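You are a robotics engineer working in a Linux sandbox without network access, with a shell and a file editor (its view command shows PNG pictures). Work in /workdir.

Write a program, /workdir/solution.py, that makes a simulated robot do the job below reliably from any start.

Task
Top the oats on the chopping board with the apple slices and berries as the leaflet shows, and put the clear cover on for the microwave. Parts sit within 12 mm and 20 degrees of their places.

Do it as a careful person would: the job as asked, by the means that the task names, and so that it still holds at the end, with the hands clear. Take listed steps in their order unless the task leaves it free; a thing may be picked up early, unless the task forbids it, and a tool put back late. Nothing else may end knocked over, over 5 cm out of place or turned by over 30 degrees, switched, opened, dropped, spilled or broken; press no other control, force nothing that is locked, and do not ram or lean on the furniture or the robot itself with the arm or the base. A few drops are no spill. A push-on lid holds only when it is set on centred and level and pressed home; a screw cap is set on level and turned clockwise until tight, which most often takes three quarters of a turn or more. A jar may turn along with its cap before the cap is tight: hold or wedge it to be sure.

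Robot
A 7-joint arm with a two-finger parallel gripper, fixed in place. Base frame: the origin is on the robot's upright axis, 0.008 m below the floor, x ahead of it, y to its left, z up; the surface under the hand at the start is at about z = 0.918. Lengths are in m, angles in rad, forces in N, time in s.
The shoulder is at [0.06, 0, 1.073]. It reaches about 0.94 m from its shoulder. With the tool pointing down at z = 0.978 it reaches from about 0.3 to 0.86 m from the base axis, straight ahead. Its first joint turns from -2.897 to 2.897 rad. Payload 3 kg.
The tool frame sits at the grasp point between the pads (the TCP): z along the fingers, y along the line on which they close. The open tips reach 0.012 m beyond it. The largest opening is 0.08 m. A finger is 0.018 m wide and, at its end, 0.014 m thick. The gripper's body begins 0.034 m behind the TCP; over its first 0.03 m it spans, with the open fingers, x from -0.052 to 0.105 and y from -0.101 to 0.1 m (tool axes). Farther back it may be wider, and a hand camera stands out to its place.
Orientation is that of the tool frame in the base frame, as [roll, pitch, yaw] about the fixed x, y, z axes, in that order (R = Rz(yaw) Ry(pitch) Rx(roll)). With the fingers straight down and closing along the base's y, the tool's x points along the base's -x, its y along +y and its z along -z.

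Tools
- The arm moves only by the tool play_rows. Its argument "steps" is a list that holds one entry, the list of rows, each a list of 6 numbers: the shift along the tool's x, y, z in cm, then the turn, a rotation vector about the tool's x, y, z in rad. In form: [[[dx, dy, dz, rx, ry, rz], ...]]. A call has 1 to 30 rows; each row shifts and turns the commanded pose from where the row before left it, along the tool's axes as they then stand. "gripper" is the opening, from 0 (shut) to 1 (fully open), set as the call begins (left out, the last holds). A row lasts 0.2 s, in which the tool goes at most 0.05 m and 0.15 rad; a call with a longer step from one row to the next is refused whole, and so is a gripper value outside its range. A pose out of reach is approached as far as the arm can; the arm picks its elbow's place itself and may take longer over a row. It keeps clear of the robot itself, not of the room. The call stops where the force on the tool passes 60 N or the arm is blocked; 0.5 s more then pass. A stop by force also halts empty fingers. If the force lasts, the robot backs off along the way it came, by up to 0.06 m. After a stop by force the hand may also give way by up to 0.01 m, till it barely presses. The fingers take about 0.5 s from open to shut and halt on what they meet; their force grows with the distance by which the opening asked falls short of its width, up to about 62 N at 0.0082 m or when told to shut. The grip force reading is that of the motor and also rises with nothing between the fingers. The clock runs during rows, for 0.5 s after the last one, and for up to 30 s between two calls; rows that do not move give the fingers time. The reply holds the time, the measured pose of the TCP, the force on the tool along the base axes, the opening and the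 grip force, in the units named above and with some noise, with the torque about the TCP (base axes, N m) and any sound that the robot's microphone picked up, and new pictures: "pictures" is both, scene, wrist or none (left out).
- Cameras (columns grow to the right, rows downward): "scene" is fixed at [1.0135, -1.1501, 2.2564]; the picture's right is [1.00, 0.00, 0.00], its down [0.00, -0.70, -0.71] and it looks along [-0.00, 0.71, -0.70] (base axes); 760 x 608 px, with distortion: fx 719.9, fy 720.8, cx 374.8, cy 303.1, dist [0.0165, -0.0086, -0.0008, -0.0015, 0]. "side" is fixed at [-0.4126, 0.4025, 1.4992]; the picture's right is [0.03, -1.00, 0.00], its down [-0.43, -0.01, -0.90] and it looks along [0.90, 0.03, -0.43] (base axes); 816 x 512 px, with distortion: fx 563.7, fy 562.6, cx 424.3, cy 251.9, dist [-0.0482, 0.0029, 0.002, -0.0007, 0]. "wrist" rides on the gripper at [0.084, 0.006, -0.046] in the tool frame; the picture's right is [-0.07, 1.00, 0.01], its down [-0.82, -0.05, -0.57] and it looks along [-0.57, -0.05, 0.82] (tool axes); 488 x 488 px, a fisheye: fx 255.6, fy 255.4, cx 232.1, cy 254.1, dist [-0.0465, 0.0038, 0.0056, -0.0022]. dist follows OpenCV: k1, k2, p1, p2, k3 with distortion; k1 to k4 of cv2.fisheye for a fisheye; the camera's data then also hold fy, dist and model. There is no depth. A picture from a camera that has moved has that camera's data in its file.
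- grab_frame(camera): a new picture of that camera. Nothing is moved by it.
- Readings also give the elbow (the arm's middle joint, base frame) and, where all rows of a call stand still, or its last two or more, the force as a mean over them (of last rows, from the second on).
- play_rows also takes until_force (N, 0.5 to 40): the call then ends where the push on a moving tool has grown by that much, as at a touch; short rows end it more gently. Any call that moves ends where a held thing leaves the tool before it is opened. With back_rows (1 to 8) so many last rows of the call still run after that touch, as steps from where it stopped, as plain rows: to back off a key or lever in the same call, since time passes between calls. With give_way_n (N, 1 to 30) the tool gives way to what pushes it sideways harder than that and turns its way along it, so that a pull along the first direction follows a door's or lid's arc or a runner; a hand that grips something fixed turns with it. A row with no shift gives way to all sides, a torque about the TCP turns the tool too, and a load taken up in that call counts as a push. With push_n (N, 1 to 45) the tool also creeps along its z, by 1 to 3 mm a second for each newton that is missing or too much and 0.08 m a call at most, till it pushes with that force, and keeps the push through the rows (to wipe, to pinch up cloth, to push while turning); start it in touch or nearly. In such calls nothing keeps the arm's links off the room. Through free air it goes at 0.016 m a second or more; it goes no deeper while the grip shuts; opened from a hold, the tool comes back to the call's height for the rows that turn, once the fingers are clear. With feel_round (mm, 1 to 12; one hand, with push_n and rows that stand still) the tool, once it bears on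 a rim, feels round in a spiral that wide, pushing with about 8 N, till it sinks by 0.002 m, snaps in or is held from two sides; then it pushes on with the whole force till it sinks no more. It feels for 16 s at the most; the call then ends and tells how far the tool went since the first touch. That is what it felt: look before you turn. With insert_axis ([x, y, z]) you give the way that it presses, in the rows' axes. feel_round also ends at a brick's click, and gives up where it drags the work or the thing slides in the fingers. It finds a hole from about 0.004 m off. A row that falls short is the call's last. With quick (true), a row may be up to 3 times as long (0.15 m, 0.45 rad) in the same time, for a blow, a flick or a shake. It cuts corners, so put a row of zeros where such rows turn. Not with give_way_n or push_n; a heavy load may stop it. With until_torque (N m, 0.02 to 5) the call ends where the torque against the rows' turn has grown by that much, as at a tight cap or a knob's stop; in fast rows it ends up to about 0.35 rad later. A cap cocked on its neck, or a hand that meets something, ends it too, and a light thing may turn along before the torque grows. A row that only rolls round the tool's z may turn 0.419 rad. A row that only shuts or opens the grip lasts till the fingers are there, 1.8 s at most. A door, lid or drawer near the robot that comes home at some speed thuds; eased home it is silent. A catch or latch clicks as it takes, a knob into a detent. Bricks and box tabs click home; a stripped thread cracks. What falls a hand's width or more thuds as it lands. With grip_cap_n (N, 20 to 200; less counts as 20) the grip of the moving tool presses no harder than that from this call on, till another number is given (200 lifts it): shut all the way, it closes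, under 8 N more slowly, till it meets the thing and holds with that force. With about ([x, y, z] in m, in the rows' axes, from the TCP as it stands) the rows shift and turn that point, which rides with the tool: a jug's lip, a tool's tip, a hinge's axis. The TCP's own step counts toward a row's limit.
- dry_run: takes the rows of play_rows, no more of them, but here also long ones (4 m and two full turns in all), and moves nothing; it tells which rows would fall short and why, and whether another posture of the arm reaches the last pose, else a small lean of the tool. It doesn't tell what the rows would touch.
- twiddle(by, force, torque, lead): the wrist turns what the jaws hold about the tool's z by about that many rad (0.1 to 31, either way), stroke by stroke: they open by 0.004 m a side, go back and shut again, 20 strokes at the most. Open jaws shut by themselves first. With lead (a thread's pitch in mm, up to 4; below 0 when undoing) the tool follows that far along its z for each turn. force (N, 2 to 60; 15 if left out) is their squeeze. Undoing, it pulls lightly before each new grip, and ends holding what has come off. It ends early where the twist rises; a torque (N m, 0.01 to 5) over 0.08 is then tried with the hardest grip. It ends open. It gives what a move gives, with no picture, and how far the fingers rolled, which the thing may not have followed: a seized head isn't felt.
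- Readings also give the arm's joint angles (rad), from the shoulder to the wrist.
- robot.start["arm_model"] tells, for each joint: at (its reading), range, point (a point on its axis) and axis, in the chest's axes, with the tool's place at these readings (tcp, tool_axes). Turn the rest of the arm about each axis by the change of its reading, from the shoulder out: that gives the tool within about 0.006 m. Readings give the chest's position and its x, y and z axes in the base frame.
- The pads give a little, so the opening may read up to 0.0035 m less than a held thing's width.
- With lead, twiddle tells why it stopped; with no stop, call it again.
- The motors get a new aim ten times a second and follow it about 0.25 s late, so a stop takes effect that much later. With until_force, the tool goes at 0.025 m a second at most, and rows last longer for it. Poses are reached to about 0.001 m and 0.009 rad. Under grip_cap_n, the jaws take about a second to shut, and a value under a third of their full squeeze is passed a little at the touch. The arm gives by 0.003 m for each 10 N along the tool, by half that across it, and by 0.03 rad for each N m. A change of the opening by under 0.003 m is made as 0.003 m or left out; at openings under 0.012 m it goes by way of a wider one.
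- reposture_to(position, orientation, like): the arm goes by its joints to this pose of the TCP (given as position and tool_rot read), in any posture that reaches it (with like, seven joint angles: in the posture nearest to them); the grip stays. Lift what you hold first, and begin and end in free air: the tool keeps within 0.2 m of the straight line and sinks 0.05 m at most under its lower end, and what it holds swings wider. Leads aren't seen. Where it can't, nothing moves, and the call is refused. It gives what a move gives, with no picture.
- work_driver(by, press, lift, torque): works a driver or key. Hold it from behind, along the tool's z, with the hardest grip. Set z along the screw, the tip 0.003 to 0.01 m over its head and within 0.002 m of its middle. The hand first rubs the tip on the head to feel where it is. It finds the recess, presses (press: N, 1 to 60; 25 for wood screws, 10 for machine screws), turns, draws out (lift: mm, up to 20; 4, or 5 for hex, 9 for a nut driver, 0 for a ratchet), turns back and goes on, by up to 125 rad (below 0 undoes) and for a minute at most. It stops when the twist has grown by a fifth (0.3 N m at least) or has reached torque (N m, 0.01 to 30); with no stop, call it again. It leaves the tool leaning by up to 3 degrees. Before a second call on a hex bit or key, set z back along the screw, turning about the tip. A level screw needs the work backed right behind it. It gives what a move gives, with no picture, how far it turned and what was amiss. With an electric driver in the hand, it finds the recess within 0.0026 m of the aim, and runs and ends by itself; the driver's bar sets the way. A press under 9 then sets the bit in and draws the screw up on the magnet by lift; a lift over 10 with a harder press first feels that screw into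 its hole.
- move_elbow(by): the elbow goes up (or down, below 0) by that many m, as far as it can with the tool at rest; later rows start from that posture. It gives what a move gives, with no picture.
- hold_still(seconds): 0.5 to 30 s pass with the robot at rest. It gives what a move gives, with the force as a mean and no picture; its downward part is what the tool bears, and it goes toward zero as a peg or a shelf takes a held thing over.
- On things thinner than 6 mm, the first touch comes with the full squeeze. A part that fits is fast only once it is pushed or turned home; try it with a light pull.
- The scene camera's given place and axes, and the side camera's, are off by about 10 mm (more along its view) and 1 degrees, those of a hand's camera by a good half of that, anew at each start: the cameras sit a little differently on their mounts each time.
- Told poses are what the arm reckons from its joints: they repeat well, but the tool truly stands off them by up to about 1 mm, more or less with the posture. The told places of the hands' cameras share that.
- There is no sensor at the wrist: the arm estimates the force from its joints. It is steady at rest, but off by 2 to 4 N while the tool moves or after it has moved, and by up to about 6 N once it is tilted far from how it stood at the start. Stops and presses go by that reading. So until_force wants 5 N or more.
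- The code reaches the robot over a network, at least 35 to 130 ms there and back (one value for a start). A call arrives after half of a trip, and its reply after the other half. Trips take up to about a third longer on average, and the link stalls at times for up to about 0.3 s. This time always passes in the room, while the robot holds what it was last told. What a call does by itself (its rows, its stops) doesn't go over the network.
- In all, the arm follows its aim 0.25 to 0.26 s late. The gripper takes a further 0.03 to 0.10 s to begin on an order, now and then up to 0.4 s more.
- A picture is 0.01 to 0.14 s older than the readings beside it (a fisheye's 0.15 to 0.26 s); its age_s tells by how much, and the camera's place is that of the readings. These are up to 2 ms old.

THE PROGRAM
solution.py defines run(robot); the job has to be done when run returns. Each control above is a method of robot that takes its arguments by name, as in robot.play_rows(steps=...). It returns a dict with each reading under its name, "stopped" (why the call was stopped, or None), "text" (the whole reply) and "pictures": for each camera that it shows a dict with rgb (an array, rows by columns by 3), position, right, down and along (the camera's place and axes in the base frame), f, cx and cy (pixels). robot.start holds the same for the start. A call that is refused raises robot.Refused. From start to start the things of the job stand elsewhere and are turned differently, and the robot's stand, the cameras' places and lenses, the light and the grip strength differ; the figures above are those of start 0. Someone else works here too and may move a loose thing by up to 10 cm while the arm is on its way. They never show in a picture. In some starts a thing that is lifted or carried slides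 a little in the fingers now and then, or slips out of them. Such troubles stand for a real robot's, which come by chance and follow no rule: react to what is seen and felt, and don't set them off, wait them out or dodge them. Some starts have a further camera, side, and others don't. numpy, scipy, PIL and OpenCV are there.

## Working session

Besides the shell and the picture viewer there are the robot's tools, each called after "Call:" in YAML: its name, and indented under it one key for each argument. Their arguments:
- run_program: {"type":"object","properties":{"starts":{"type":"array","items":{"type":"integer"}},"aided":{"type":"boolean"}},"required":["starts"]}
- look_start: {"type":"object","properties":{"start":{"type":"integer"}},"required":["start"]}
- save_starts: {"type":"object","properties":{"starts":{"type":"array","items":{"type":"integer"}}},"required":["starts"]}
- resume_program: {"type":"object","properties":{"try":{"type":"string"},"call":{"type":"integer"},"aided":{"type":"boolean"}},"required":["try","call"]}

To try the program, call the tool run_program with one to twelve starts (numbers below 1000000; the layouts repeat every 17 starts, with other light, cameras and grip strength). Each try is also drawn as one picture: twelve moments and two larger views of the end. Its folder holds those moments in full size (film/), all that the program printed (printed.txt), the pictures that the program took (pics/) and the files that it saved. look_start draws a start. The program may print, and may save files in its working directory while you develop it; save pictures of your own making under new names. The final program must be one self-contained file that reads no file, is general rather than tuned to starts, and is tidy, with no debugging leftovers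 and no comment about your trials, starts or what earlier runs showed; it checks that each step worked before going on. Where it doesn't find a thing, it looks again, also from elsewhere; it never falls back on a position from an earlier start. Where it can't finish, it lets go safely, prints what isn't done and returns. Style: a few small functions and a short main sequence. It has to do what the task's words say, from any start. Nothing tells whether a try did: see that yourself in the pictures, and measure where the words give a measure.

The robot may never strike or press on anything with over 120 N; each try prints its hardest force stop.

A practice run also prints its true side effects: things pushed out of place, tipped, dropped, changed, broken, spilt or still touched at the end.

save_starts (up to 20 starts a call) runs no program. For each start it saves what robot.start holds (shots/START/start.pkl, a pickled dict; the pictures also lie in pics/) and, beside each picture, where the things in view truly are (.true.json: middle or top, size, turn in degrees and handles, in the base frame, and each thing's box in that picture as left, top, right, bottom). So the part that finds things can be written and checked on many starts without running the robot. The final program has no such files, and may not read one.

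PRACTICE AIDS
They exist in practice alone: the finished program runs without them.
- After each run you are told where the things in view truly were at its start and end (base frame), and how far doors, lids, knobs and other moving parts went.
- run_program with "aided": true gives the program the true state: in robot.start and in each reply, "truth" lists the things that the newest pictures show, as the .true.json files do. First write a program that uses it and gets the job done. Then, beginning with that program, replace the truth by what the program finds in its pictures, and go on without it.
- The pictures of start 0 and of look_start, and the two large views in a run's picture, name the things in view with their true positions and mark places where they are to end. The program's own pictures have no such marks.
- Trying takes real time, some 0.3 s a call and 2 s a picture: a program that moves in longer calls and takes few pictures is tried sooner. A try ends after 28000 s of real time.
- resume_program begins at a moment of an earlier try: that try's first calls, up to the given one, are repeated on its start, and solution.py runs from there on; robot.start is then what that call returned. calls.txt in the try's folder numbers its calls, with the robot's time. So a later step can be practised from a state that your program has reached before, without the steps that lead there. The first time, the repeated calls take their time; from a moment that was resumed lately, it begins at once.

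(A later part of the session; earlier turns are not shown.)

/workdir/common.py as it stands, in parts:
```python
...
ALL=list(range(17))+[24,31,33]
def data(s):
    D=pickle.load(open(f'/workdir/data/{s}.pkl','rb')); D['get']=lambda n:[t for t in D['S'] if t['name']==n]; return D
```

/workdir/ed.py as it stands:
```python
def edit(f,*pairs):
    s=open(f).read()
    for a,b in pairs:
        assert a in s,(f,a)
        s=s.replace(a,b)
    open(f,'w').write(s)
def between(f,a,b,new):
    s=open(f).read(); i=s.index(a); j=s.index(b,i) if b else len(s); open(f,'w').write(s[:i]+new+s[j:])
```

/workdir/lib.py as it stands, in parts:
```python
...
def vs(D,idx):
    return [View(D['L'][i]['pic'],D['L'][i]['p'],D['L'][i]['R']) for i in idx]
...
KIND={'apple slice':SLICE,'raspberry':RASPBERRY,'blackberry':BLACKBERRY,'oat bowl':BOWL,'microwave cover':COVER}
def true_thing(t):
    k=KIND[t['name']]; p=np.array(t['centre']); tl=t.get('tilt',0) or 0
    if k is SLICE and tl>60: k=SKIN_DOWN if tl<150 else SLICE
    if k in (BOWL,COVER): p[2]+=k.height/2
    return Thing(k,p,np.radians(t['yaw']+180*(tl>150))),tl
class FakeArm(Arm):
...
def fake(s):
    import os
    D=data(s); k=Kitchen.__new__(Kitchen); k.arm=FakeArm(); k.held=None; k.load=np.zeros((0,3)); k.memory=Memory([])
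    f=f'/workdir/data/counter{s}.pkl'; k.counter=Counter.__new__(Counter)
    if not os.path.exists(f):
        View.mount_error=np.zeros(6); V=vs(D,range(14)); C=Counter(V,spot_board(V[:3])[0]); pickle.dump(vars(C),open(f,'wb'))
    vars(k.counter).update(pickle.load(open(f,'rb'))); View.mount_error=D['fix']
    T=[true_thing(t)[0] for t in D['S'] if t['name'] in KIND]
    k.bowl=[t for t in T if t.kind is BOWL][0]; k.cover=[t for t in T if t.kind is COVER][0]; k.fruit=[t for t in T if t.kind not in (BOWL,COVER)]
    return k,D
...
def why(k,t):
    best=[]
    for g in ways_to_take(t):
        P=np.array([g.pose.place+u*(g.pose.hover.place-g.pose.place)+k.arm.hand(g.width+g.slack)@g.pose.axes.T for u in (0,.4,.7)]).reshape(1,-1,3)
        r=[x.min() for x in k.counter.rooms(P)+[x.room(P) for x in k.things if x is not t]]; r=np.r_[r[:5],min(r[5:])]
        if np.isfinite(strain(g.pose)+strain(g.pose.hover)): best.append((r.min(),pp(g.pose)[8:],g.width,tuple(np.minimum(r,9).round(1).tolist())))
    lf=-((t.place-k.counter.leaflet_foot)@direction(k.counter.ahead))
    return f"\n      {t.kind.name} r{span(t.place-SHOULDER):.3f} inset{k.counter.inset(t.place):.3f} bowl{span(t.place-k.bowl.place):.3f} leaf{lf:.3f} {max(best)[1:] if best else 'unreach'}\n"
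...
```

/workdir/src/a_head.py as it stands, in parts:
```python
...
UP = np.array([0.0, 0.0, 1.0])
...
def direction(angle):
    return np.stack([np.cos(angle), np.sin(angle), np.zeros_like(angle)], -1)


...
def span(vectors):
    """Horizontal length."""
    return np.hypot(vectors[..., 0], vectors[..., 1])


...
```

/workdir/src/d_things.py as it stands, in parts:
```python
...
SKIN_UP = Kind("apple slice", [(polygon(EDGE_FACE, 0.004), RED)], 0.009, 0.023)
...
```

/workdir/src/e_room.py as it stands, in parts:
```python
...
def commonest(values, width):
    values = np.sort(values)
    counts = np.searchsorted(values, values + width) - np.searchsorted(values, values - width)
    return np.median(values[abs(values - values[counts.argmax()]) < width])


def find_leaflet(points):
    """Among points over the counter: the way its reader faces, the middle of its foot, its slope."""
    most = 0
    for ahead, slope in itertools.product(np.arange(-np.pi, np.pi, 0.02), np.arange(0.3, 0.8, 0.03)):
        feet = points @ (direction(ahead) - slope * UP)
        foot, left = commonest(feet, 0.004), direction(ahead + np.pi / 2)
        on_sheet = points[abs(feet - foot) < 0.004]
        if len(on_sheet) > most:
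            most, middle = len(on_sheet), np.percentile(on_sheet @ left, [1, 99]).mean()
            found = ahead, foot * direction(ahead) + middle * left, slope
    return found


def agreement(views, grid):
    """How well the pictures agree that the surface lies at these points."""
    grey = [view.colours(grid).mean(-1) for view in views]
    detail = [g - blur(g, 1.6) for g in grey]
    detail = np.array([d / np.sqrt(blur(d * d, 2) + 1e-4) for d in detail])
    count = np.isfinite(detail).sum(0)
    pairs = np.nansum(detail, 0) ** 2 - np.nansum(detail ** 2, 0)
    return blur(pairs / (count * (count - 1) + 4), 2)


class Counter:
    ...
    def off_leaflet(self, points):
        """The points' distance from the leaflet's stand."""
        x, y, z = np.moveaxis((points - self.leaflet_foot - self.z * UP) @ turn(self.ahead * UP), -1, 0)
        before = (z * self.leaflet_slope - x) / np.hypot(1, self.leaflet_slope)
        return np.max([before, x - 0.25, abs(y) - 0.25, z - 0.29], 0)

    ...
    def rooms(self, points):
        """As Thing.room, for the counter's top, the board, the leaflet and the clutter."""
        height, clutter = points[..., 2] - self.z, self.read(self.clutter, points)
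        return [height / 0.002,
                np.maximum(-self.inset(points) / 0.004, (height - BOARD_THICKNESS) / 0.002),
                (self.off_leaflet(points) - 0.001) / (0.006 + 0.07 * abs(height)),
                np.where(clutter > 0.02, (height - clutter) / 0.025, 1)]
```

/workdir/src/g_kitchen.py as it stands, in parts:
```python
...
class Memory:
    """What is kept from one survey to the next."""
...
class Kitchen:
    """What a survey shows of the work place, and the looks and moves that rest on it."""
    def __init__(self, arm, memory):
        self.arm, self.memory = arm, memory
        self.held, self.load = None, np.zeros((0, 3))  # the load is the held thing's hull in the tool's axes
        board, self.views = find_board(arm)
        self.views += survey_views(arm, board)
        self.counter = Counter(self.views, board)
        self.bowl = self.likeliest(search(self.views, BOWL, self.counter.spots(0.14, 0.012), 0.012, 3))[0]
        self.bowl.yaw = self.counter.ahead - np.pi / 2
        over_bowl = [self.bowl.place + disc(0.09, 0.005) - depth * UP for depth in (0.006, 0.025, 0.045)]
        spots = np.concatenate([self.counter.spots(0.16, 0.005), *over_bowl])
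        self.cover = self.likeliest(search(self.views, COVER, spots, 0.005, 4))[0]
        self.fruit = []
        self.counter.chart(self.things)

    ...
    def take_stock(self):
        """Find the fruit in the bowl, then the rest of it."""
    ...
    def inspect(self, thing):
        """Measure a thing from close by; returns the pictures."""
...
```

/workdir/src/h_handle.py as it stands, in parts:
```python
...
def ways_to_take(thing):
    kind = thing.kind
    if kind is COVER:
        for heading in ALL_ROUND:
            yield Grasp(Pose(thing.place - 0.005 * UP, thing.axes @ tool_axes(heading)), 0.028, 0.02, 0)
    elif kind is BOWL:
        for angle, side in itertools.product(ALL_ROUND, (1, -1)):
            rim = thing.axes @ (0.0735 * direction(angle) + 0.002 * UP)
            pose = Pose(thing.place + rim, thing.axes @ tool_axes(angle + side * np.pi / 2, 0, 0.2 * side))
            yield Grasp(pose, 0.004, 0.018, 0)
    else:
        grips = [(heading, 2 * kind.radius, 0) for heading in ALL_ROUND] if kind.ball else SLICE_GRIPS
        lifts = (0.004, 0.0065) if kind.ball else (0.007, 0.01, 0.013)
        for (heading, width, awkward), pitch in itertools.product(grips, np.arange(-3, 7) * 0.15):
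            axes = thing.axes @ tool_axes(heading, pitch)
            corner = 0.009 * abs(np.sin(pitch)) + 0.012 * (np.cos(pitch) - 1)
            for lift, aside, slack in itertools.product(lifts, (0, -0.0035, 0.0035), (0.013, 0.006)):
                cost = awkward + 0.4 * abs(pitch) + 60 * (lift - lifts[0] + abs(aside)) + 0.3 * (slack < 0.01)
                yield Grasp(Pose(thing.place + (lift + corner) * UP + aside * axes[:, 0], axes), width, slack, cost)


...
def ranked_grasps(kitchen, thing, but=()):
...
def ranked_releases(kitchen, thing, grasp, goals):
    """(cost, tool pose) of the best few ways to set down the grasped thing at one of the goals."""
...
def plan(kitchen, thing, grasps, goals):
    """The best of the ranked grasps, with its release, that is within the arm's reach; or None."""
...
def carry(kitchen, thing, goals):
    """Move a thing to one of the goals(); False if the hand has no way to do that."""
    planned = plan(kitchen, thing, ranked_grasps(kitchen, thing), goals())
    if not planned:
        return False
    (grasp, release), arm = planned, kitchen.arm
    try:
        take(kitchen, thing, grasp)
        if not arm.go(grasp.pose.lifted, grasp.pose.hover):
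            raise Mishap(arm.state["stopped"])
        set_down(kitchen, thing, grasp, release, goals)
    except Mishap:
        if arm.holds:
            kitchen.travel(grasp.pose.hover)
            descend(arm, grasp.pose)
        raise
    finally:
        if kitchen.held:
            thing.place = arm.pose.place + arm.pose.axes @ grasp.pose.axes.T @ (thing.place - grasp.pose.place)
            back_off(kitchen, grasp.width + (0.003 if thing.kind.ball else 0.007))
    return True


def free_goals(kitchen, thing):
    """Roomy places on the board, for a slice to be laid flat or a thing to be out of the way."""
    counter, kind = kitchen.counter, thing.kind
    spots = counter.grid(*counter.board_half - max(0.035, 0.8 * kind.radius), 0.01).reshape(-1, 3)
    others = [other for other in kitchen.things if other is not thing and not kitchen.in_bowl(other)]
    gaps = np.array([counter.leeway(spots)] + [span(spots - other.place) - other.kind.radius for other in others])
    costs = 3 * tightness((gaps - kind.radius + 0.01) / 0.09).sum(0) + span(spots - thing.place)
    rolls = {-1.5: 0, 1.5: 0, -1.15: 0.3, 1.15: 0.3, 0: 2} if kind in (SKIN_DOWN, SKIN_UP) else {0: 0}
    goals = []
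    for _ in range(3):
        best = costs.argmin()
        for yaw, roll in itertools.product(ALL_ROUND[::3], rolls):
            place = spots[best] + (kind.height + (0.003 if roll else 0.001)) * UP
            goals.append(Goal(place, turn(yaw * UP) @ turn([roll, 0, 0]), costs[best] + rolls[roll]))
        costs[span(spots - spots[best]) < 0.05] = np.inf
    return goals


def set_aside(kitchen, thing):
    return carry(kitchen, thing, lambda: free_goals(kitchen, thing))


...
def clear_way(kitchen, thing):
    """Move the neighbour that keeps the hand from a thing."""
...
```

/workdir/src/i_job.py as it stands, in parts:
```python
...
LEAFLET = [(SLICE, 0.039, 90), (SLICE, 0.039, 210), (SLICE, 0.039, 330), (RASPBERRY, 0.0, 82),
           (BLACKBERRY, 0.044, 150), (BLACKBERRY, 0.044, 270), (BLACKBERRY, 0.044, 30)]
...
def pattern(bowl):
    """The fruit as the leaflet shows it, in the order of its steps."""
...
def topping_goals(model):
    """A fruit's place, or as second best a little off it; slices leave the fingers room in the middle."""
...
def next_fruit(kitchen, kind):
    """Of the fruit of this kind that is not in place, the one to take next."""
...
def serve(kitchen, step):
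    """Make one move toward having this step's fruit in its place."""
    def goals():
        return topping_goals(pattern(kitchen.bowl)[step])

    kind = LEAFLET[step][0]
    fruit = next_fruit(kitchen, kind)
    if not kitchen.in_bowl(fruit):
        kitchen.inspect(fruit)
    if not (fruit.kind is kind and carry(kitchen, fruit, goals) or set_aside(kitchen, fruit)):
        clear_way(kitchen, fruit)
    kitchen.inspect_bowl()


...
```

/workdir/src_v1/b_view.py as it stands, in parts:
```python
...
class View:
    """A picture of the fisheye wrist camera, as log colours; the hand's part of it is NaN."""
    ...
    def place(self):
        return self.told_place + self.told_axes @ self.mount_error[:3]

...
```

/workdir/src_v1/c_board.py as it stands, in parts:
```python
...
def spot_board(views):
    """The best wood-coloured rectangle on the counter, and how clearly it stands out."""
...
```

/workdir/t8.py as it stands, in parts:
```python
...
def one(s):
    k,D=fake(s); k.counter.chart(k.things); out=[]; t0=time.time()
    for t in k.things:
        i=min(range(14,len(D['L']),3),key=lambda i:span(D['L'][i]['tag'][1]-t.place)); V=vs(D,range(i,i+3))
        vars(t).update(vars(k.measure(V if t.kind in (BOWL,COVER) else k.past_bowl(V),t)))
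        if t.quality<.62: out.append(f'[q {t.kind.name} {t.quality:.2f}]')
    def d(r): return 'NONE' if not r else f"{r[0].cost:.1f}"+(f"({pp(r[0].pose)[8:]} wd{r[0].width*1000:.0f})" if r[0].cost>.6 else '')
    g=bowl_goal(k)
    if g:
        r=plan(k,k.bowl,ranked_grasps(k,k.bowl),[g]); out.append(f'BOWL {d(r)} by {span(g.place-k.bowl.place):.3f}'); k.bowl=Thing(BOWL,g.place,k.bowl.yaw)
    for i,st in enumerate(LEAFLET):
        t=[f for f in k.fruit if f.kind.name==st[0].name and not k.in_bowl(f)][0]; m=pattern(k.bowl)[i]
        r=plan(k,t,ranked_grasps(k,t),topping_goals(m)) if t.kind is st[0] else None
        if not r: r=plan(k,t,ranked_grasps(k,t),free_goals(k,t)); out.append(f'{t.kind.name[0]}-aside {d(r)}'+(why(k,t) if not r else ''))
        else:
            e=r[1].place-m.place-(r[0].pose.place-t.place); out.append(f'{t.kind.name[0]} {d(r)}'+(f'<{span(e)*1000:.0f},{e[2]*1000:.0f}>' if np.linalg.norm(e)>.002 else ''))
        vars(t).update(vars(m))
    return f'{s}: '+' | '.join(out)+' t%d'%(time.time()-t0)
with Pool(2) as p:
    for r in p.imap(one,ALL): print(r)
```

```bash
cd /workdir && python3 - <<'EOF'
from ed import *
f='src/e_room.py'
between(f,'def find_leaflet','def agreement','''def find_leaflet(points):
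    """Among points over the counter: the way its reader faces, the middle of its foot, its slope."""
    def on_plane(ahead, slope):
        feet = points @ (direction(ahead) - slope * UP)
        return points[abs(feet - commonest(feet, 0.004)) < 0.004]

    def misses(plane):
        return sheet @ (direction(plane[0]) - plane[1] * UP) - plane[2]

    planes = itertools.product(np.arange(-np.pi, np.pi, 0.02), np.arange(0.3, 0.8, 0.03))
    guess = max(planes, key=lambda plane: len(on_plane(*plane)))
    sheet = on_plane(*guess)
    ahead, slope, foot = least_squares(misses, [*guess, 0]).x
    left = direction(ahead + np.pi / 2)
    return ahead, foot * direction(ahead) + np.percentile(sheet @ left, [1, 99]).mean() * left, slope


''')
edit(f,('(self.off_leaflet(points) - 0.001) / (0.006 + 0.07 * abs(height))','(self.off_leaflet(points) + 0.001) / (0.007 + 0.07 * abs(height))'))
edit('src/h_handle.py',('''        lifts = (0.004, 0.0065) if kind.ball else (0.007, 0.01, 0.013)
''','''        lifts = (0.004, 0.0065) if kind.ball else (0.007, 0.01, 0.013)
        asides = (0, -0.0035, 0.0035, -0.006, 0.006)
'''),('itertools.product(lifts, (0, -0.0035, 0.0035), (0.013, 0.006))','itertools.product(lifts, asides, (0.013, 0.006))'),
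('60 * (lift - lifts[0] + abs(aside)) +','60 * (lift - lifts[0]) + (aside / 0.0075) ** 2 +'))
EOF
cat > t13.py <<'EOF'
from lib import *
from multiprocessing import Pool
cv2.setNumThreads(1)
def one(s):
    D=data(s); View.mount_error=np.zeros(6); V=vs(D,range(14)); t0=time.time()
    import lib
    lib.find_board=lambda arm:(spot_board(V[:3])[0],V[:3]); lib.survey_views=lambda a,b:V[3:]
    k=Kitchen(FakeArm(),Memory([])); pickle.dump(vars(k.counter),open(f'data/counter{s}.pkl','wb')); C=k.counter
    def lr(t):
        i=min(range(14,len(D['L']),3),key=lambda i:span(D['L'][i]['tag'][1]-t.place)); return vs(D,range(i,i+3))
    k.look_round=lr; k.take_stock(); L=D['get']('leaflet')[0]; d=direction(np.radians(L['yaw']+90.)); foot=np.array(L['centre'])-d*L['size'][1]/2; foot[2]=C.z
    out=[f"leaf {np.degrees(C.ahead)-90-L['yaw']:.1f} {C.off_leaflet(foot)*1000:.0f} sl{C.leaflet_slope:.3f} mid{(foot-C.leaflet_foot)@direction(C.ahead+np.pi/2)*1000:.0f}/{L['size'][0]*500:.0f} n{len(k.fruit)}"]
    for t in k.things:
        q=t.quality
        try: k.inspect(t)
        except Mishap as e: out.append(str(e))
        e=min(np.linalg.norm(true_thing(x)[0].place-t.place) for x in D['S'] if x['name'] in KIND and true_thing(x)[0].kind is t.kind) if t.kind is not SKIN_UP else 1
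        out.append(f"{t.kind.name[0]}{q*100:.0f}"+(f"!{e*1000:.0f}" if e>.003 else ''))
    return f'{s}: '+' '.join(out)+' t%d'%(time.time()-t0)
with Pool(2) as p:
    for r in p.imap(one,ALL): print(r)
EOF
sh mk.sh; export OMP_NUM_THREADS=1 OPENBLAS_NUM_THREADS=1; python3 t13.py; sed -i 's/p.imap(one,ALL)/p.imap(one,[int(a) for a in sys.argv[1:]] or ALL)/' t8.py; python3 t8.py 14 15 31
```

```text
1274 solution.py
0: leaf 0.2 -3 sl0.581 mid18/206 n7 b86 c80 r81 a98 a94 a93 b96 b95 b94 t23
1: leaf 0.2 -3 sl0.570 mid8/208 n7 b84 c79 r80 a97 a88 a82 b95 b94 b94 t23
2: leaf 0.3 -3 sl0.574 mid16/222 n7 b82 c80 r92 a93 a93 a90 b97 b97 b96 t20
3: leaf 0.5 -3 sl0.577 mid5/215 n7 b78 c78 r74 a89 a87 a83 b98 b93 b91 t20
4: leaf 0.2 -3 sl0.569 mid-3/220 n7 b82 c74 r81 a91 a87 a86 b93 b90 b87!3 t19
5: leaf 0.3 -2 sl0.571 mid0/201 n7 b85 c85 r85 a98 a98 a97 b92 b89 b87 t20
6: leaf -0.1 -4 sl0.576 mid16/199 n7 b79 c75 r84 a96 a95 a86 b96 b96 b93 t19
7: leaf -0.2 -2 sl0.573 mid9/198 n7 b81 c77 r83 a89 a81 a77 b97 b96 b94 t18
8: leaf -0.4 -4 sl0.580 mid-9/218 n7 b83 c80 r76 a97 a96 a68 b98 b97 b96 t19
9: leaf -0.1 -3 sl0.576 mid5/220 n7 b82 c76 r70 a96 a91 a91 b98 b98 b92 t19
10: leaf -0.2 -2 sl0.564 mid-5/210 n7 b83 c81 r81 a97 a94 a91 b95 b94 b57 t19
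11: leaf -0.2 -3 sl0.568 mid9/207 n7 b83 c82 r76 a97 a97 a88 b95 b93 b87 t20
12: leaf -0.3 -3 sl0.574 mid6/210 n7 b84 c82 r89 a97 a96 a95 b100 b99 b99 t19
13: leaf -0.0 -3 sl0.572 mid11/220 n7 b81!11 c80 r81 a97 a96 a92 b99 b99 b98 t20
14: leaf 0.4 -2 sl0.572 mid2/218 n7 b86 c82 r87 a98 a97 a96 b93 b80 b66 t19
15: leaf -0.4 -3 sl0.579 mid-2/209 n7 b88 c78 r93 a95 a95 a54 b93 b92 b91 t19
16: leaf -0.0 -3 sl0.572 mid-4/212 n7 b68!9 c82 r87 a97 a87 a85 b89 b87 b83 t19
24: leaf -0.5 -3 sl0.578 mid7/198 n7 b84 c80 r77 a93 a85 a83 b99 b98 b96 t20
31: leaf 0.4 -3 sl0.582 mid9/218 n7 b84 c78 r89 a98 a97 a97 b94 b90 b83 t20
33: leaf 0.2 -3 sl0.573 mid-6/212 n7 b73!12 c82 r83 a92 a90 a72 b91 b82!3 b72 t20
14: [q blackberry 0.60] | BOWL 0.0 by 0.057 | a-aside 0.4 | a 1.4(h52 p43 w192 wd46)<9,4> | a 0.1<2,1> | r 1.5(h-131 p9 w-11 wd21)<0,12> | b 0.8(h49 p34 w181 wd22) | b 0.0 | b 0.8(h45 p26 w169 wd22) t12
15: BOWL 0.0 by 0.017 | a 0.3<7,-0> | a 0.0<2,1> | a 0.0<2,1> | r 2.6(h61 p34 w199 wd21)<6,12> | b 0.0 | b 0.0 | b 0.0 t14
31: BOWL 0.0 by 0.036 | a-aside 1.2(h26 p34 w144 wd46) | a 4.0(h21 p43 w161 wd41)<10,4> | a 0.9(h33 p52 w182 wd18)<2,1> | r 1.7(h-131 p9 w-11 wd21)<0,12> | b 1.0(h49 p34 w181 wd22) | b 0.0 | b 0.3 t15
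```

```bash
cd /workdir && python3 - <<'EOF'
from ed import *
f='src/h_handle.py'
edit(f,('def free_goals(kitchen, thing):','def free_goals(kitchen, thing, least_cost=0.0):'),
('''    rolls = {''','''    costs += least_cost - costs.min()
    rolls = {'''))
edit('src/i_job.py',('''        return topping_goals(pattern(kitchen.bowl)[step])

    kind = LEAFLET[step][0]
    fruit = next_fruit(kitchen, kind)
''','''        model = pattern(kitchen.bowl)[step]
        return regrips + (topping_goals(model) if fruit.kind is model.kind else [])

    fruit = next_fruit(kitchen, LEAFLET[step][0])
'''),('''    if not (fruit.kind is kind and carry(kitchen, fruit, goals) or set_aside(kitchen, fruit)):
        clear_way(kitchen, fruit)
''','''    regrips = free_goals(kitchen, fruit, 1.5 + 2 * kitchen.carried.count(fruit))
    if not carry(kitchen, fruit, goals):
        clear_way(kitchen, fruit)
'''),('''"""Make one move toward having this step's fruit in its place."""''','''"""Bring this step's fruit to its place, or to where it can be gripped better."""'''))
edit(f,('''    (grasp, release), arm = planned, kitchen.arm
''','''    (grasp, release), arm = planned, kitchen.arm
    kitchen.carried.append(thing)
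'''))
edit('src/g_kitchen.py',('        self.fruit = []\n        self.counter.chart','        self.fruit, self.carried = [], []\n        self.counter.chart'))
between('t8.py','        r=plan(k,t,ranked_grasps(k,t),topping','        else:','''        G=free_goals(k,t,1.5)+(topping_goals(m) if t.kind is st[0] else []); r=plan(k,t,ranked_grasps(k,t),G)
        if not r or span(r[1].place-m.place)>.03: out.append(f'{t.kind.name[0]}-aside {d(r)}'+(why(k,t) if not r else ''))
''')
edit('t8.py',("out.append(f'{t.kind.name[0]} {d(r)}'+","out.append(f'{t.kind.name[0]} {d(r)}+{ranked_releases(k,t,r[0],G)[0][0]:.1f}'+"),('>.002','>.003'))
EOF
sh mk.sh; export OMP_NUM_THREADS=1 OPENBLAS_NUM_THREADS=1; python3 t8.py 14 15 31 0 3 16
```

```text
1277 solution.py
14: [q blackberry 0.60] | BOWL 0.0 by 0.057 | a-aside 0.4 | a-aside 0.0 | a 0.1+0.2 | r-aside 1.5(h-131 p9 w-11 wd21) | b 0.8(h49 p34 w181 wd22)+0.2 | b 0.0+0.2 | b 0.8(h45 p26 w169 wd22)+0.2 t15
15: BOWL 0.0 by 0.017 | a 0.3+0.2<7,-0> | a 0.0+0.2 | a 0.0+0.6 | r-aside 2.6(h61 p34 w199 wd21) | b 0.0+0.2 | b 0.0+0.2 | b 0.0+0.2 t14
31: BOWL 0.0 by 0.036 | a-aside 1.2(h26 p34 w144 wd46) | a-aside 0.1 | a 0.9(h33 p52 w182 wd18)+0.2 | r-aside 1.7(h-131 p9 w-11 wd21) | b 1.0(h49 p34 w181 wd22)+0.2 | b 0.0+0.2 | b 0.3+0.2 t17
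0: BOWL 0.0 by 0.032 | a-aside 0.4 | a 0.2+0.2 | a 0.1+0.2 | r 0.3+0.5<4,1> | b 0.0+0.2 | b 0.3+0.2 | b 0.0+0.2 t29
3: BOWL 0.0 by 0.075 | a 0.1+0.2 | a 0.0+0.2 | a 1.0(h162 p-26 w-55 wd18)+0.2 | r 0.3+0.5<4,1> | b 0.6+0.3 | b 0.0+0.2 | b 0.0+0.2 t27
16: BOWL 0.0 by 0.099 | a 0.8(h39 p52 w173 wd18)+0.2 | a-aside 1.1(h-143 p-0 w-8 wd41) | a-aside 0.9(h140 p-26 w-66 wd46) | r 0.4+0.5<4,1> | b 0.0+0.2 | b 0.0+0.2 | b 0.1+0.2 t36
```

Call:
run_program:
  starts: [16,116,117,115,113,118]
  aided: true

```text
start 16: the program ran to its end; ended at 2428 s after 1388 calls; force stops 0; side effects: none; picture: runs/019_start16/film.png
truly, at the start (base frame, m): oat bowl middle [0.476, 0.229, 0.946], turned -153.0 degrees; apple slice middle [0.417, 0.363, 0.928], turned 38.0 degrees; blackberry middle [0.596, 0.458, 0.932], turned -81.0 degrees; apple slice middle [0.597, 0.52, 0.914], turned 94.0 degrees; blackberry middle [0.526, 0.44, 0.932], turned 28.0 degrees; apple slice middle [0.751, 0.334, 0.915], turned -130.0 degrees; blackberry middle [0.532, 0.592, 0.917], turned 122.0 degrees; raspberry middle [0.62, 0.401, 0.931], turned -82.0 degrees; microwave cover middle [0.358, 0.496, 0.953], turned -83.0 degrees
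truly, at the end (base frame, m): oat bowl middle [0.567, 0.261, 0.954], turned -152.0 degrees; apple slice middle [0.417, 0.363, 0.928], turned 38.0 degrees; blackberry middle [0.596, 0.458, 0.932], turned -81.0 degrees; apple slice middle [0.597, 0.52, 0.914], turned 94.0 degrees; blackberry middle [0.526, 0.44, 0.932], turned 28.0 degrees; apple slice middle [0.372, 0.682, 0.928], turned 134.0 degrees; blackberry middle [0.532, 0.592, 0.917], turned 122.0 degrees; raspberry middle [0.62, 0.401, 0.931], turned -82.0 degrees; microwave cover middle [0.358, 0.496, 0.953], turned -83.0 degrees; leaflet middle [0.576, 0.741, 1.04], turned -48.0 degrees; apple middle [0.203, 0.657, 0.939], turned -164.0 degrees; chopping board middle [0.479, 0.459, 0.913], turned -48.0 degrees; pot holder middle [0.126, 0.818, 0.909], its own corners [[-0.016, 0.835, 0.91], [0.092, 0.682, 0.909], [0.262, 0.801, 0.909], [0.153, 0.954, 0.91]], 100% lying open; kitchen scale middle [0.321, 1.023, 0.915], turned 154.0 degrees
truly, parts that move: kitchen scale tare button slides from 0 (shut) to 2 (open) mm: -0 at the start, -0 to -0 on the way, -0 at the end
le slice could not be set down. / Looking again: the apple slice could not be set down. / Looking again: the apple slice could not be set down. / Looking again: the apple slice could not be set down. / Looking again: the apple slice could not be set down. / Looking again: the apple slice could not be set down. / Looking again: the apple slice could not be set down. / Looking again: the apple slice could not be set down. / Looking again: the apple slice could not be set down. / Looking again: the apple slice could not be set down. / Looking again: the apple slice could not be set down. / Not in place: apple slice, apple slice, apple slice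, raspberry, blackberry, blackberry, blackberry, cover.

start 116: the program ran to its end; ended at 2387 s after 1357 calls; force stops 0; side effects: none; picture: runs/019_start116/film.png
truly, at the start (base frame, m): oat bowl middle [0.474, 0.44, 0.947], turned -32.0 degrees; apple slice middle [0.29, 0.42, 0.909], turned 117.0 degrees; blackberry middle [0.564, 0.561, 0.911], turned -101.0 degrees; apple slice middle [0.626, 0.474, 0.908], turned -39.0 degrees; blackberry middle [0.663, 0.341, 0.911], turned -77.0 degrees; apple slice middle [0.485, 0.26, 0.908], turned 33.0 degrees; blackberry middle [0.468, 0.614, 0.911], turned 60.0 degrees; raspberry middle [0.434, 0.637, 0.911], turned -11.0 degrees; microwave cover middle [0.321, 0.58, 0.946], turned 180.0 degrees; apple middle [0.155, 0.628, 0.933], turned -55.0 degrees
truly, at the end (base frame, m): oat bowl middle [0.441, 0.421, 0.947], turned -32.0 degrees; apple slice middle [0.533, 0.365, 0.921], turned 120.0 degrees; blackberry middle [0.564, 0.561, 0.911], turned -101.0 degrees; apple slice middle [0.463, 0.457, 0.974], turned 58.0 degrees; blackberry middle [0.663, 0.341, 0.911], turned -77.0 degrees; apple slice middle [0.485, 0.26, 0.908], turned 33.0 degrees; blackberry middle [0.468, 0.614, 0.911], turned 60.0 degrees; raspberry middle [0.434, 0.637, 0.911], turned -11.0 degrees; microwave cover middle [0.321, 0.58, 0.946], turned 180.0 degrees; chopping board middle [0.436, 0.474, 0.907], turned -40.0 degrees; quarter-cup measure middle [0.788, 0.374, 0.912], turned 25.0 degrees; small plastic cup middle [0.816, 0.277, 0.918], turned -160.0 degrees; spoon middle [0.722, 0.582, 0.908], turned -115.0 degrees; breakfast bowl middle [0.843, 0.514, 0.934], turned -166.0 degrees
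truly, parts that move: kitchen scale tare button slides from 0 (shut) to 2 (open) mm: -0 at the start, -0 to -0 on the way, -0 at the end
 / Looking again: the apple slice was not gripped. / Looking again: the apple slice could not be set down. / Looking again: the apple slice was not gripped. / Looking again: the apple slice could not be set down. / Looking again: the apple slice could not be set down. / Looking again: the apple slice could not be set down. / Looking again: the apple slice could not be set down. / Looking again: the apple slice could not be set down. / Looking again: the apple slice could not be set down. / Looking again: the apple slice could not be set down. / Looking again: the apple slice could not be set down. / Not in place: apple slice, apple slice, raspberry, blackberry, blackberry, blackberry, cover.

start 117: the program ran to its end; ended at 2353 s after 1347 calls; force stops 0; side effects: none; picture: runs/019_start117/film.png
truly, at the start (base frame, m): oat bowl middle [0.494, 0.453, 0.96], turned -39.0 degrees; apple slice middle [0.382, 0.396, 0.929], turned 26.0 degrees; blackberry middle [0.632, 0.423, 0.937], turned -135.0 degrees; apple slice middle [0.619, 0.256, 0.934], turned -121.0 degrees; blackberry middle [0.542, 0.244, 0.922], turned 3.0 degrees; apple slice middle [0.584, 0.302, 0.934], turned 92.0 degrees; blackberry middle [0.702, 0.381, 0.937], turned -7.0 degrees; raspberry middle [0.653, 0.533, 0.922], turned -40.0 degrees; microwave cover middle [0.335, 0.588, 0.959], turned 2.0 degrees; chopping board middle [0.491, 0.474, 0.919], turned -39.0 degrees
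truly, at the end (base frame, m): oat bowl middle [0.484, 0.454, 0.96], turned -43.0 degrees; apple slice middle [0.382, 0.395, 0.929], turned 26.0 degrees; blackberry middle [0.632, 0.423, 0.937], turned -135.0 degrees; apple slice middle [0.618, 0.257, 0.934], turned -123.0 degrees; blackberry middle [0.542, 0.244, 0.922], turned 3.0 degrees; apple slice middle [0.513, 0.483, 0.987], turned 47.0 degrees; blackberry middle [0.702, 0.381, 0.937], turned -7.0 degrees; raspberry middle [0.653, 0.533, 0.922], turned -40.0 degrees; microwave cover middle [0.335, 0.588, 0.959], turned 2.0 degrees; quarter-cup measure middle [0.839, 0.352, 0.923], turned 36.0 degrees; small plastic cup middle [0.852, 0.262, 0.93], turned -104.0 degrees; chopping board middle [0.491, 0.474, 0.919], turned -39.0 degrees; spoon middle [0.75, 0.548, 0.92], turned -82.0 degrees; half-cup measure middle [0.961, 0.259, 0.928], turned 52.0 degrees; blue-rimmed ramekin middle [0.923, 0.122, 0.943], turned -125.0 degrees
truly, parts that move: kitchen scale tare button slides from 0 (shut) to 2 (open) mm: -0 at the start, -0 to -0 on the way, -0 at the end
gain: the apple slice could not be set down. / Looking again: the apple slice could not be set down. / Looking again: the apple slice could not be set down. / Looking again: the apple slice could not be set down. / Looking again: the apple slice could not be set down. / Looking again: the apple slice could not be set down. / Looking again: the apple slice could not be set down. / Looking again: the apple slice could not be set down. / Looking again: the apple slice could not be set down. / Looking again: the apple slice could not be set down. / Looking again: the apple slice could not be set down. / Not in place: apple slice, apple slice, raspberry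, blackberry, blackberry, blackberry, cover.

start 115: the program ran to its end; ended at 2366 s after 1382 calls; force stops 0; side effects: none; picture: runs/019_start115/film.png
truly, at the start (base frame, m): oat bowl middle [0.456, 0.307, 0.946], turned 39.0 degrees; apple slice middle [0.548, 0.451, 0.925], turned 51.0 degrees; blackberry middle [0.586, 0.257, 0.929], turned -6.0 degrees; apple slice middle [0.612, 0.521, 0.925], turned -71.0 degrees; blackberry middle [0.682, 0.249, 0.929], turned -136.0 degrees; apple slice middle [0.771, 0.275, 0.925], turned 50.0 degrees; blackberry middle [0.636, 0.186, 0.929], turned -150.0 degrees; raspberry middle [0.618, 0.399, 0.928], turned 2.0 degrees; microwave cover middle [0.372, 0.506, 0.95], turned 19.0 degrees; apple middle [0.287, 0.636, 0.937], turned -139.0 degrees
truly, at the end (base frame, m): oat bowl middle [0.489, 0.37, 0.951], turned 39.0 degrees; apple slice middle [0.548, 0.451, 0.925], turned 51.0 degrees; blackberry middle [0.586, 0.257, 0.929], turned -6.0 degrees; apple slice middle [0.529, 0.561, 0.925], turned -45.0 degrees; blackberry middle [0.682, 0.249, 0.929], turned -136.0 degrees; apple slice middle [0.464, 0.401, 0.978], turned 130.0 degrees; blackberry middle [0.636, 0.186, 0.929], turned -150.0 degrees; raspberry middle [0.618, 0.399, 0.928], turned 2.0 degrees; microwave cover middle [0.372, 0.506, 0.95], turned 20.0 degrees; leaflet middle [0.667, 0.697, 1.043], turned -51.0 degrees; chopping board middle [0.546, 0.421, 0.911], turned -52.0 degrees; apple middle [0.287, 0.636, 0.937], turned -139.0 degrees; spoon middle [0.833, 0.448, 0.912], turned -136.0 degrees
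truly, parts that move: kitchen scale tare button slides from 0 (shut) to 2 (open) mm: -0 at the start, -0 to -0 on the way, -0 at the end
gain: the apple slice could not be set down. / Looking again: the apple slice could not be set down. / Looking again: the apple slice could not be set down. / Looking again: the apple slice could not be set down. / Looking again: the apple slice could not be set down. / Looking again: the apple slice could not be set down. / Looking again: the apple slice could not be set down. / Looking again: the apple slice could not be set down. / Looking again: the apple slice could not be set down. / Looking again: the apple slice could not be set down. / Looking again: the apple slice could not be set down. / Not in place: apple slice, apple slice, raspberry, blackberry, blackberry, blackberry, cover.

start 113: the program ran to its end; ended at 2436 s after 1391 calls; force stops 0; side effects: none; picture: runs/019_start113/film.png
truly, at the start (base frame, m): oat bowl middle [0.556, 0.438, 0.966], turned -34.0 degrees; apple slice middle [0.631, 0.541, 0.94], turned -6.0 degrees; blackberry middle [0.708, 0.399, 0.943], turned 70.0 degrees; apple slice middle [0.756, 0.441, 0.94], turned 136.0 degrees; blackberry middle [0.484, 0.326, 0.928], turned -41.0 degrees; apple slice middle [0.43, 0.419, 0.94], turned -29.0 degrees; blackberry middle [0.588, 0.283, 0.943], turned 29.0 degrees; raspberry middle [0.704, 0.271, 0.943], turned 86.0 degrees; microwave cover middle [0.444, 0.581, 0.965], turned -85.0 degrees; chopping board middle [0.568, 0.454, 0.925], turned -44.0 degrees; apple middle [0.278, 0.637, 0.95], turned -155.0 degrees
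truly, at the end (base frame, m): oat bowl middle [0.541, 0.424, 0.966], turned -33.0 degrees; apple slice middle [0.631, 0.541, 0.94], turned -6.0 degrees; blackberry middle [0.708, 0.399, 0.943], turned 70.0 degrees; apple slice middle [0.563, 0.458, 0.993], turned 56.0 degrees; blackberry middle [0.484, 0.326, 0.928], turned -41.0 degrees; apple slice middle [0.433, 0.423, 0.94], turned -31.0 degrees; blackberry middle [0.588, 0.283, 0.943], turned 29.0 degrees; raspberry middle [0.704, 0.271, 0.943], turned 86.0 degrees; microwave cover middle [0.444, 0.581, 0.965], turned -85.0 degrees; chopping board middle [0.568, 0.454, 0.925], turned -44.0 degrees; apple middle [0.278, 0.637, 0.95], turned -155.0 degrees; leaflet middle [0.643, 0.741, 1.048], turned -44.0 degrees
truly, parts that move: kitchen scale tare button slides from 0 (shut) to 2 (open) mm: -0 at the start, -0 to -0 on the way, -0 at the end
gain: the apple slice could not be set down. / Looking again: the apple slice could not be set down. / Looking again: the apple slice could not be set down. / Looking again: the apple slice could not be set down. / Looking again: the apple slice could not be set down. / Looking again: the apple slice could not be set down. / Looking again: the apple slice could not be set down. / Looking again: the apple slice could not be set down. / Looking again: the apple slice could not be set down. / Looking again: the apple slice could not be set down. / Looking again: the apple slice could not be set down. / Not in place: apple slice, apple slice, raspberry, blackberry, blackberry, blackberry, cover.

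start 118: the program ran to its end; ended at 2346 s after 1389 calls; force stops 0; side effects: none; picture: runs/019_start118/film.png
truly, at the start (base frame, m): oat bowl middle [0.454, 0.211, 0.939], turned -148.0 degrees; apple slice middle [0.417, 0.363, 0.928], turned 38.0 degrees; blackberry middle [0.596, 0.457, 0.932], turned -81.0 degrees; apple slice middle [0.597, 0.52, 0.914], turned 94.0 degrees; blackberry middle [0.526, 0.439, 0.932], turned 28.0 degrees; apple slice middle [0.747, 0.328, 0.915], turned -128.0 degrees; blackberry middle [0.533, 0.592, 0.917], turned 122.0 degrees; raspberry middle [0.62, 0.401, 0.931], turned -82.0 degrees; microwave cover middle [0.358, 0.496, 0.953], turned -83.0 degrees; apple middle [0.204, 0.657, 0.939], turned -164.0 degrees; pot holder middle [0.127, 0.818, 0.909], its own corners [[-0.016, 0.835, 0.91], [0.092, 0.681, 0.909], [0.262, 0.801, 0.909], [0.154, 0.954, 0.91]], 100% lying open; chopping board middle [0.48, 0.459, 0.913], turned -48.0 degrees
truly, at the end (base frame, m): oat bowl middle [0.573, 0.254, 0.954], turned -146.0 degrees; apple slice middle [0.417, 0.363, 0.928], turned 38.0 degrees; blackberry middle [0.596, 0.457, 0.932], turned -81.0 degrees; apple slice middle [0.597, 0.52, 0.914], turned 94.0 degrees; blackberry middle [0.526, 0.439, 0.932], turned 28.0 degrees; apple slice middle [0.464, 0.43, 0.928], turned 114.0 degrees; blackberry middle [0.533, 0.592, 0.917], turned 122.0 degrees; raspberry middle [0.62, 0.401, 0.931], turned -82.0 degrees; microwave cover middle [0.358, 0.496, 0.953], turned -83.0 degrees; chopping board middle [0.479, 0.459, 0.913], turned -48.0 degrees; leaflet middle [0.576, 0.741, 1.04], turned -48.0 degrees; spoon middle [0.747, 0.516, 0.914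], turned -142.0 degrees; apple middle [0.204, 0.657, 0.939], turned -164.0 degrees
truly, parts that move: kitchen scale tare button slides from 0 (shut) to 2 (open) mm: -0 at the start, -0 to -0 on the way, -0 at the end
le slice could not be set down. / Looking again: the apple slice could not be set down. / Looking again: the apple slice could not be set down. / Looking again: the apple slice could not be set down. / Looking again: the apple slice could not be set down. / Looking again: the apple slice could not be set down. / Looking again: the apple slice could not be set down. / Looking again: the apple slice could not be set down. / Looking again: the apple slice could not be set down. / Looking again: the apple slice could not be set down. / Looking again: the apple slice could not be set down. / Not in place: apple slice, apple slice, apple slice, raspberry, blackberry, blackberry, blackberry, cover.
```

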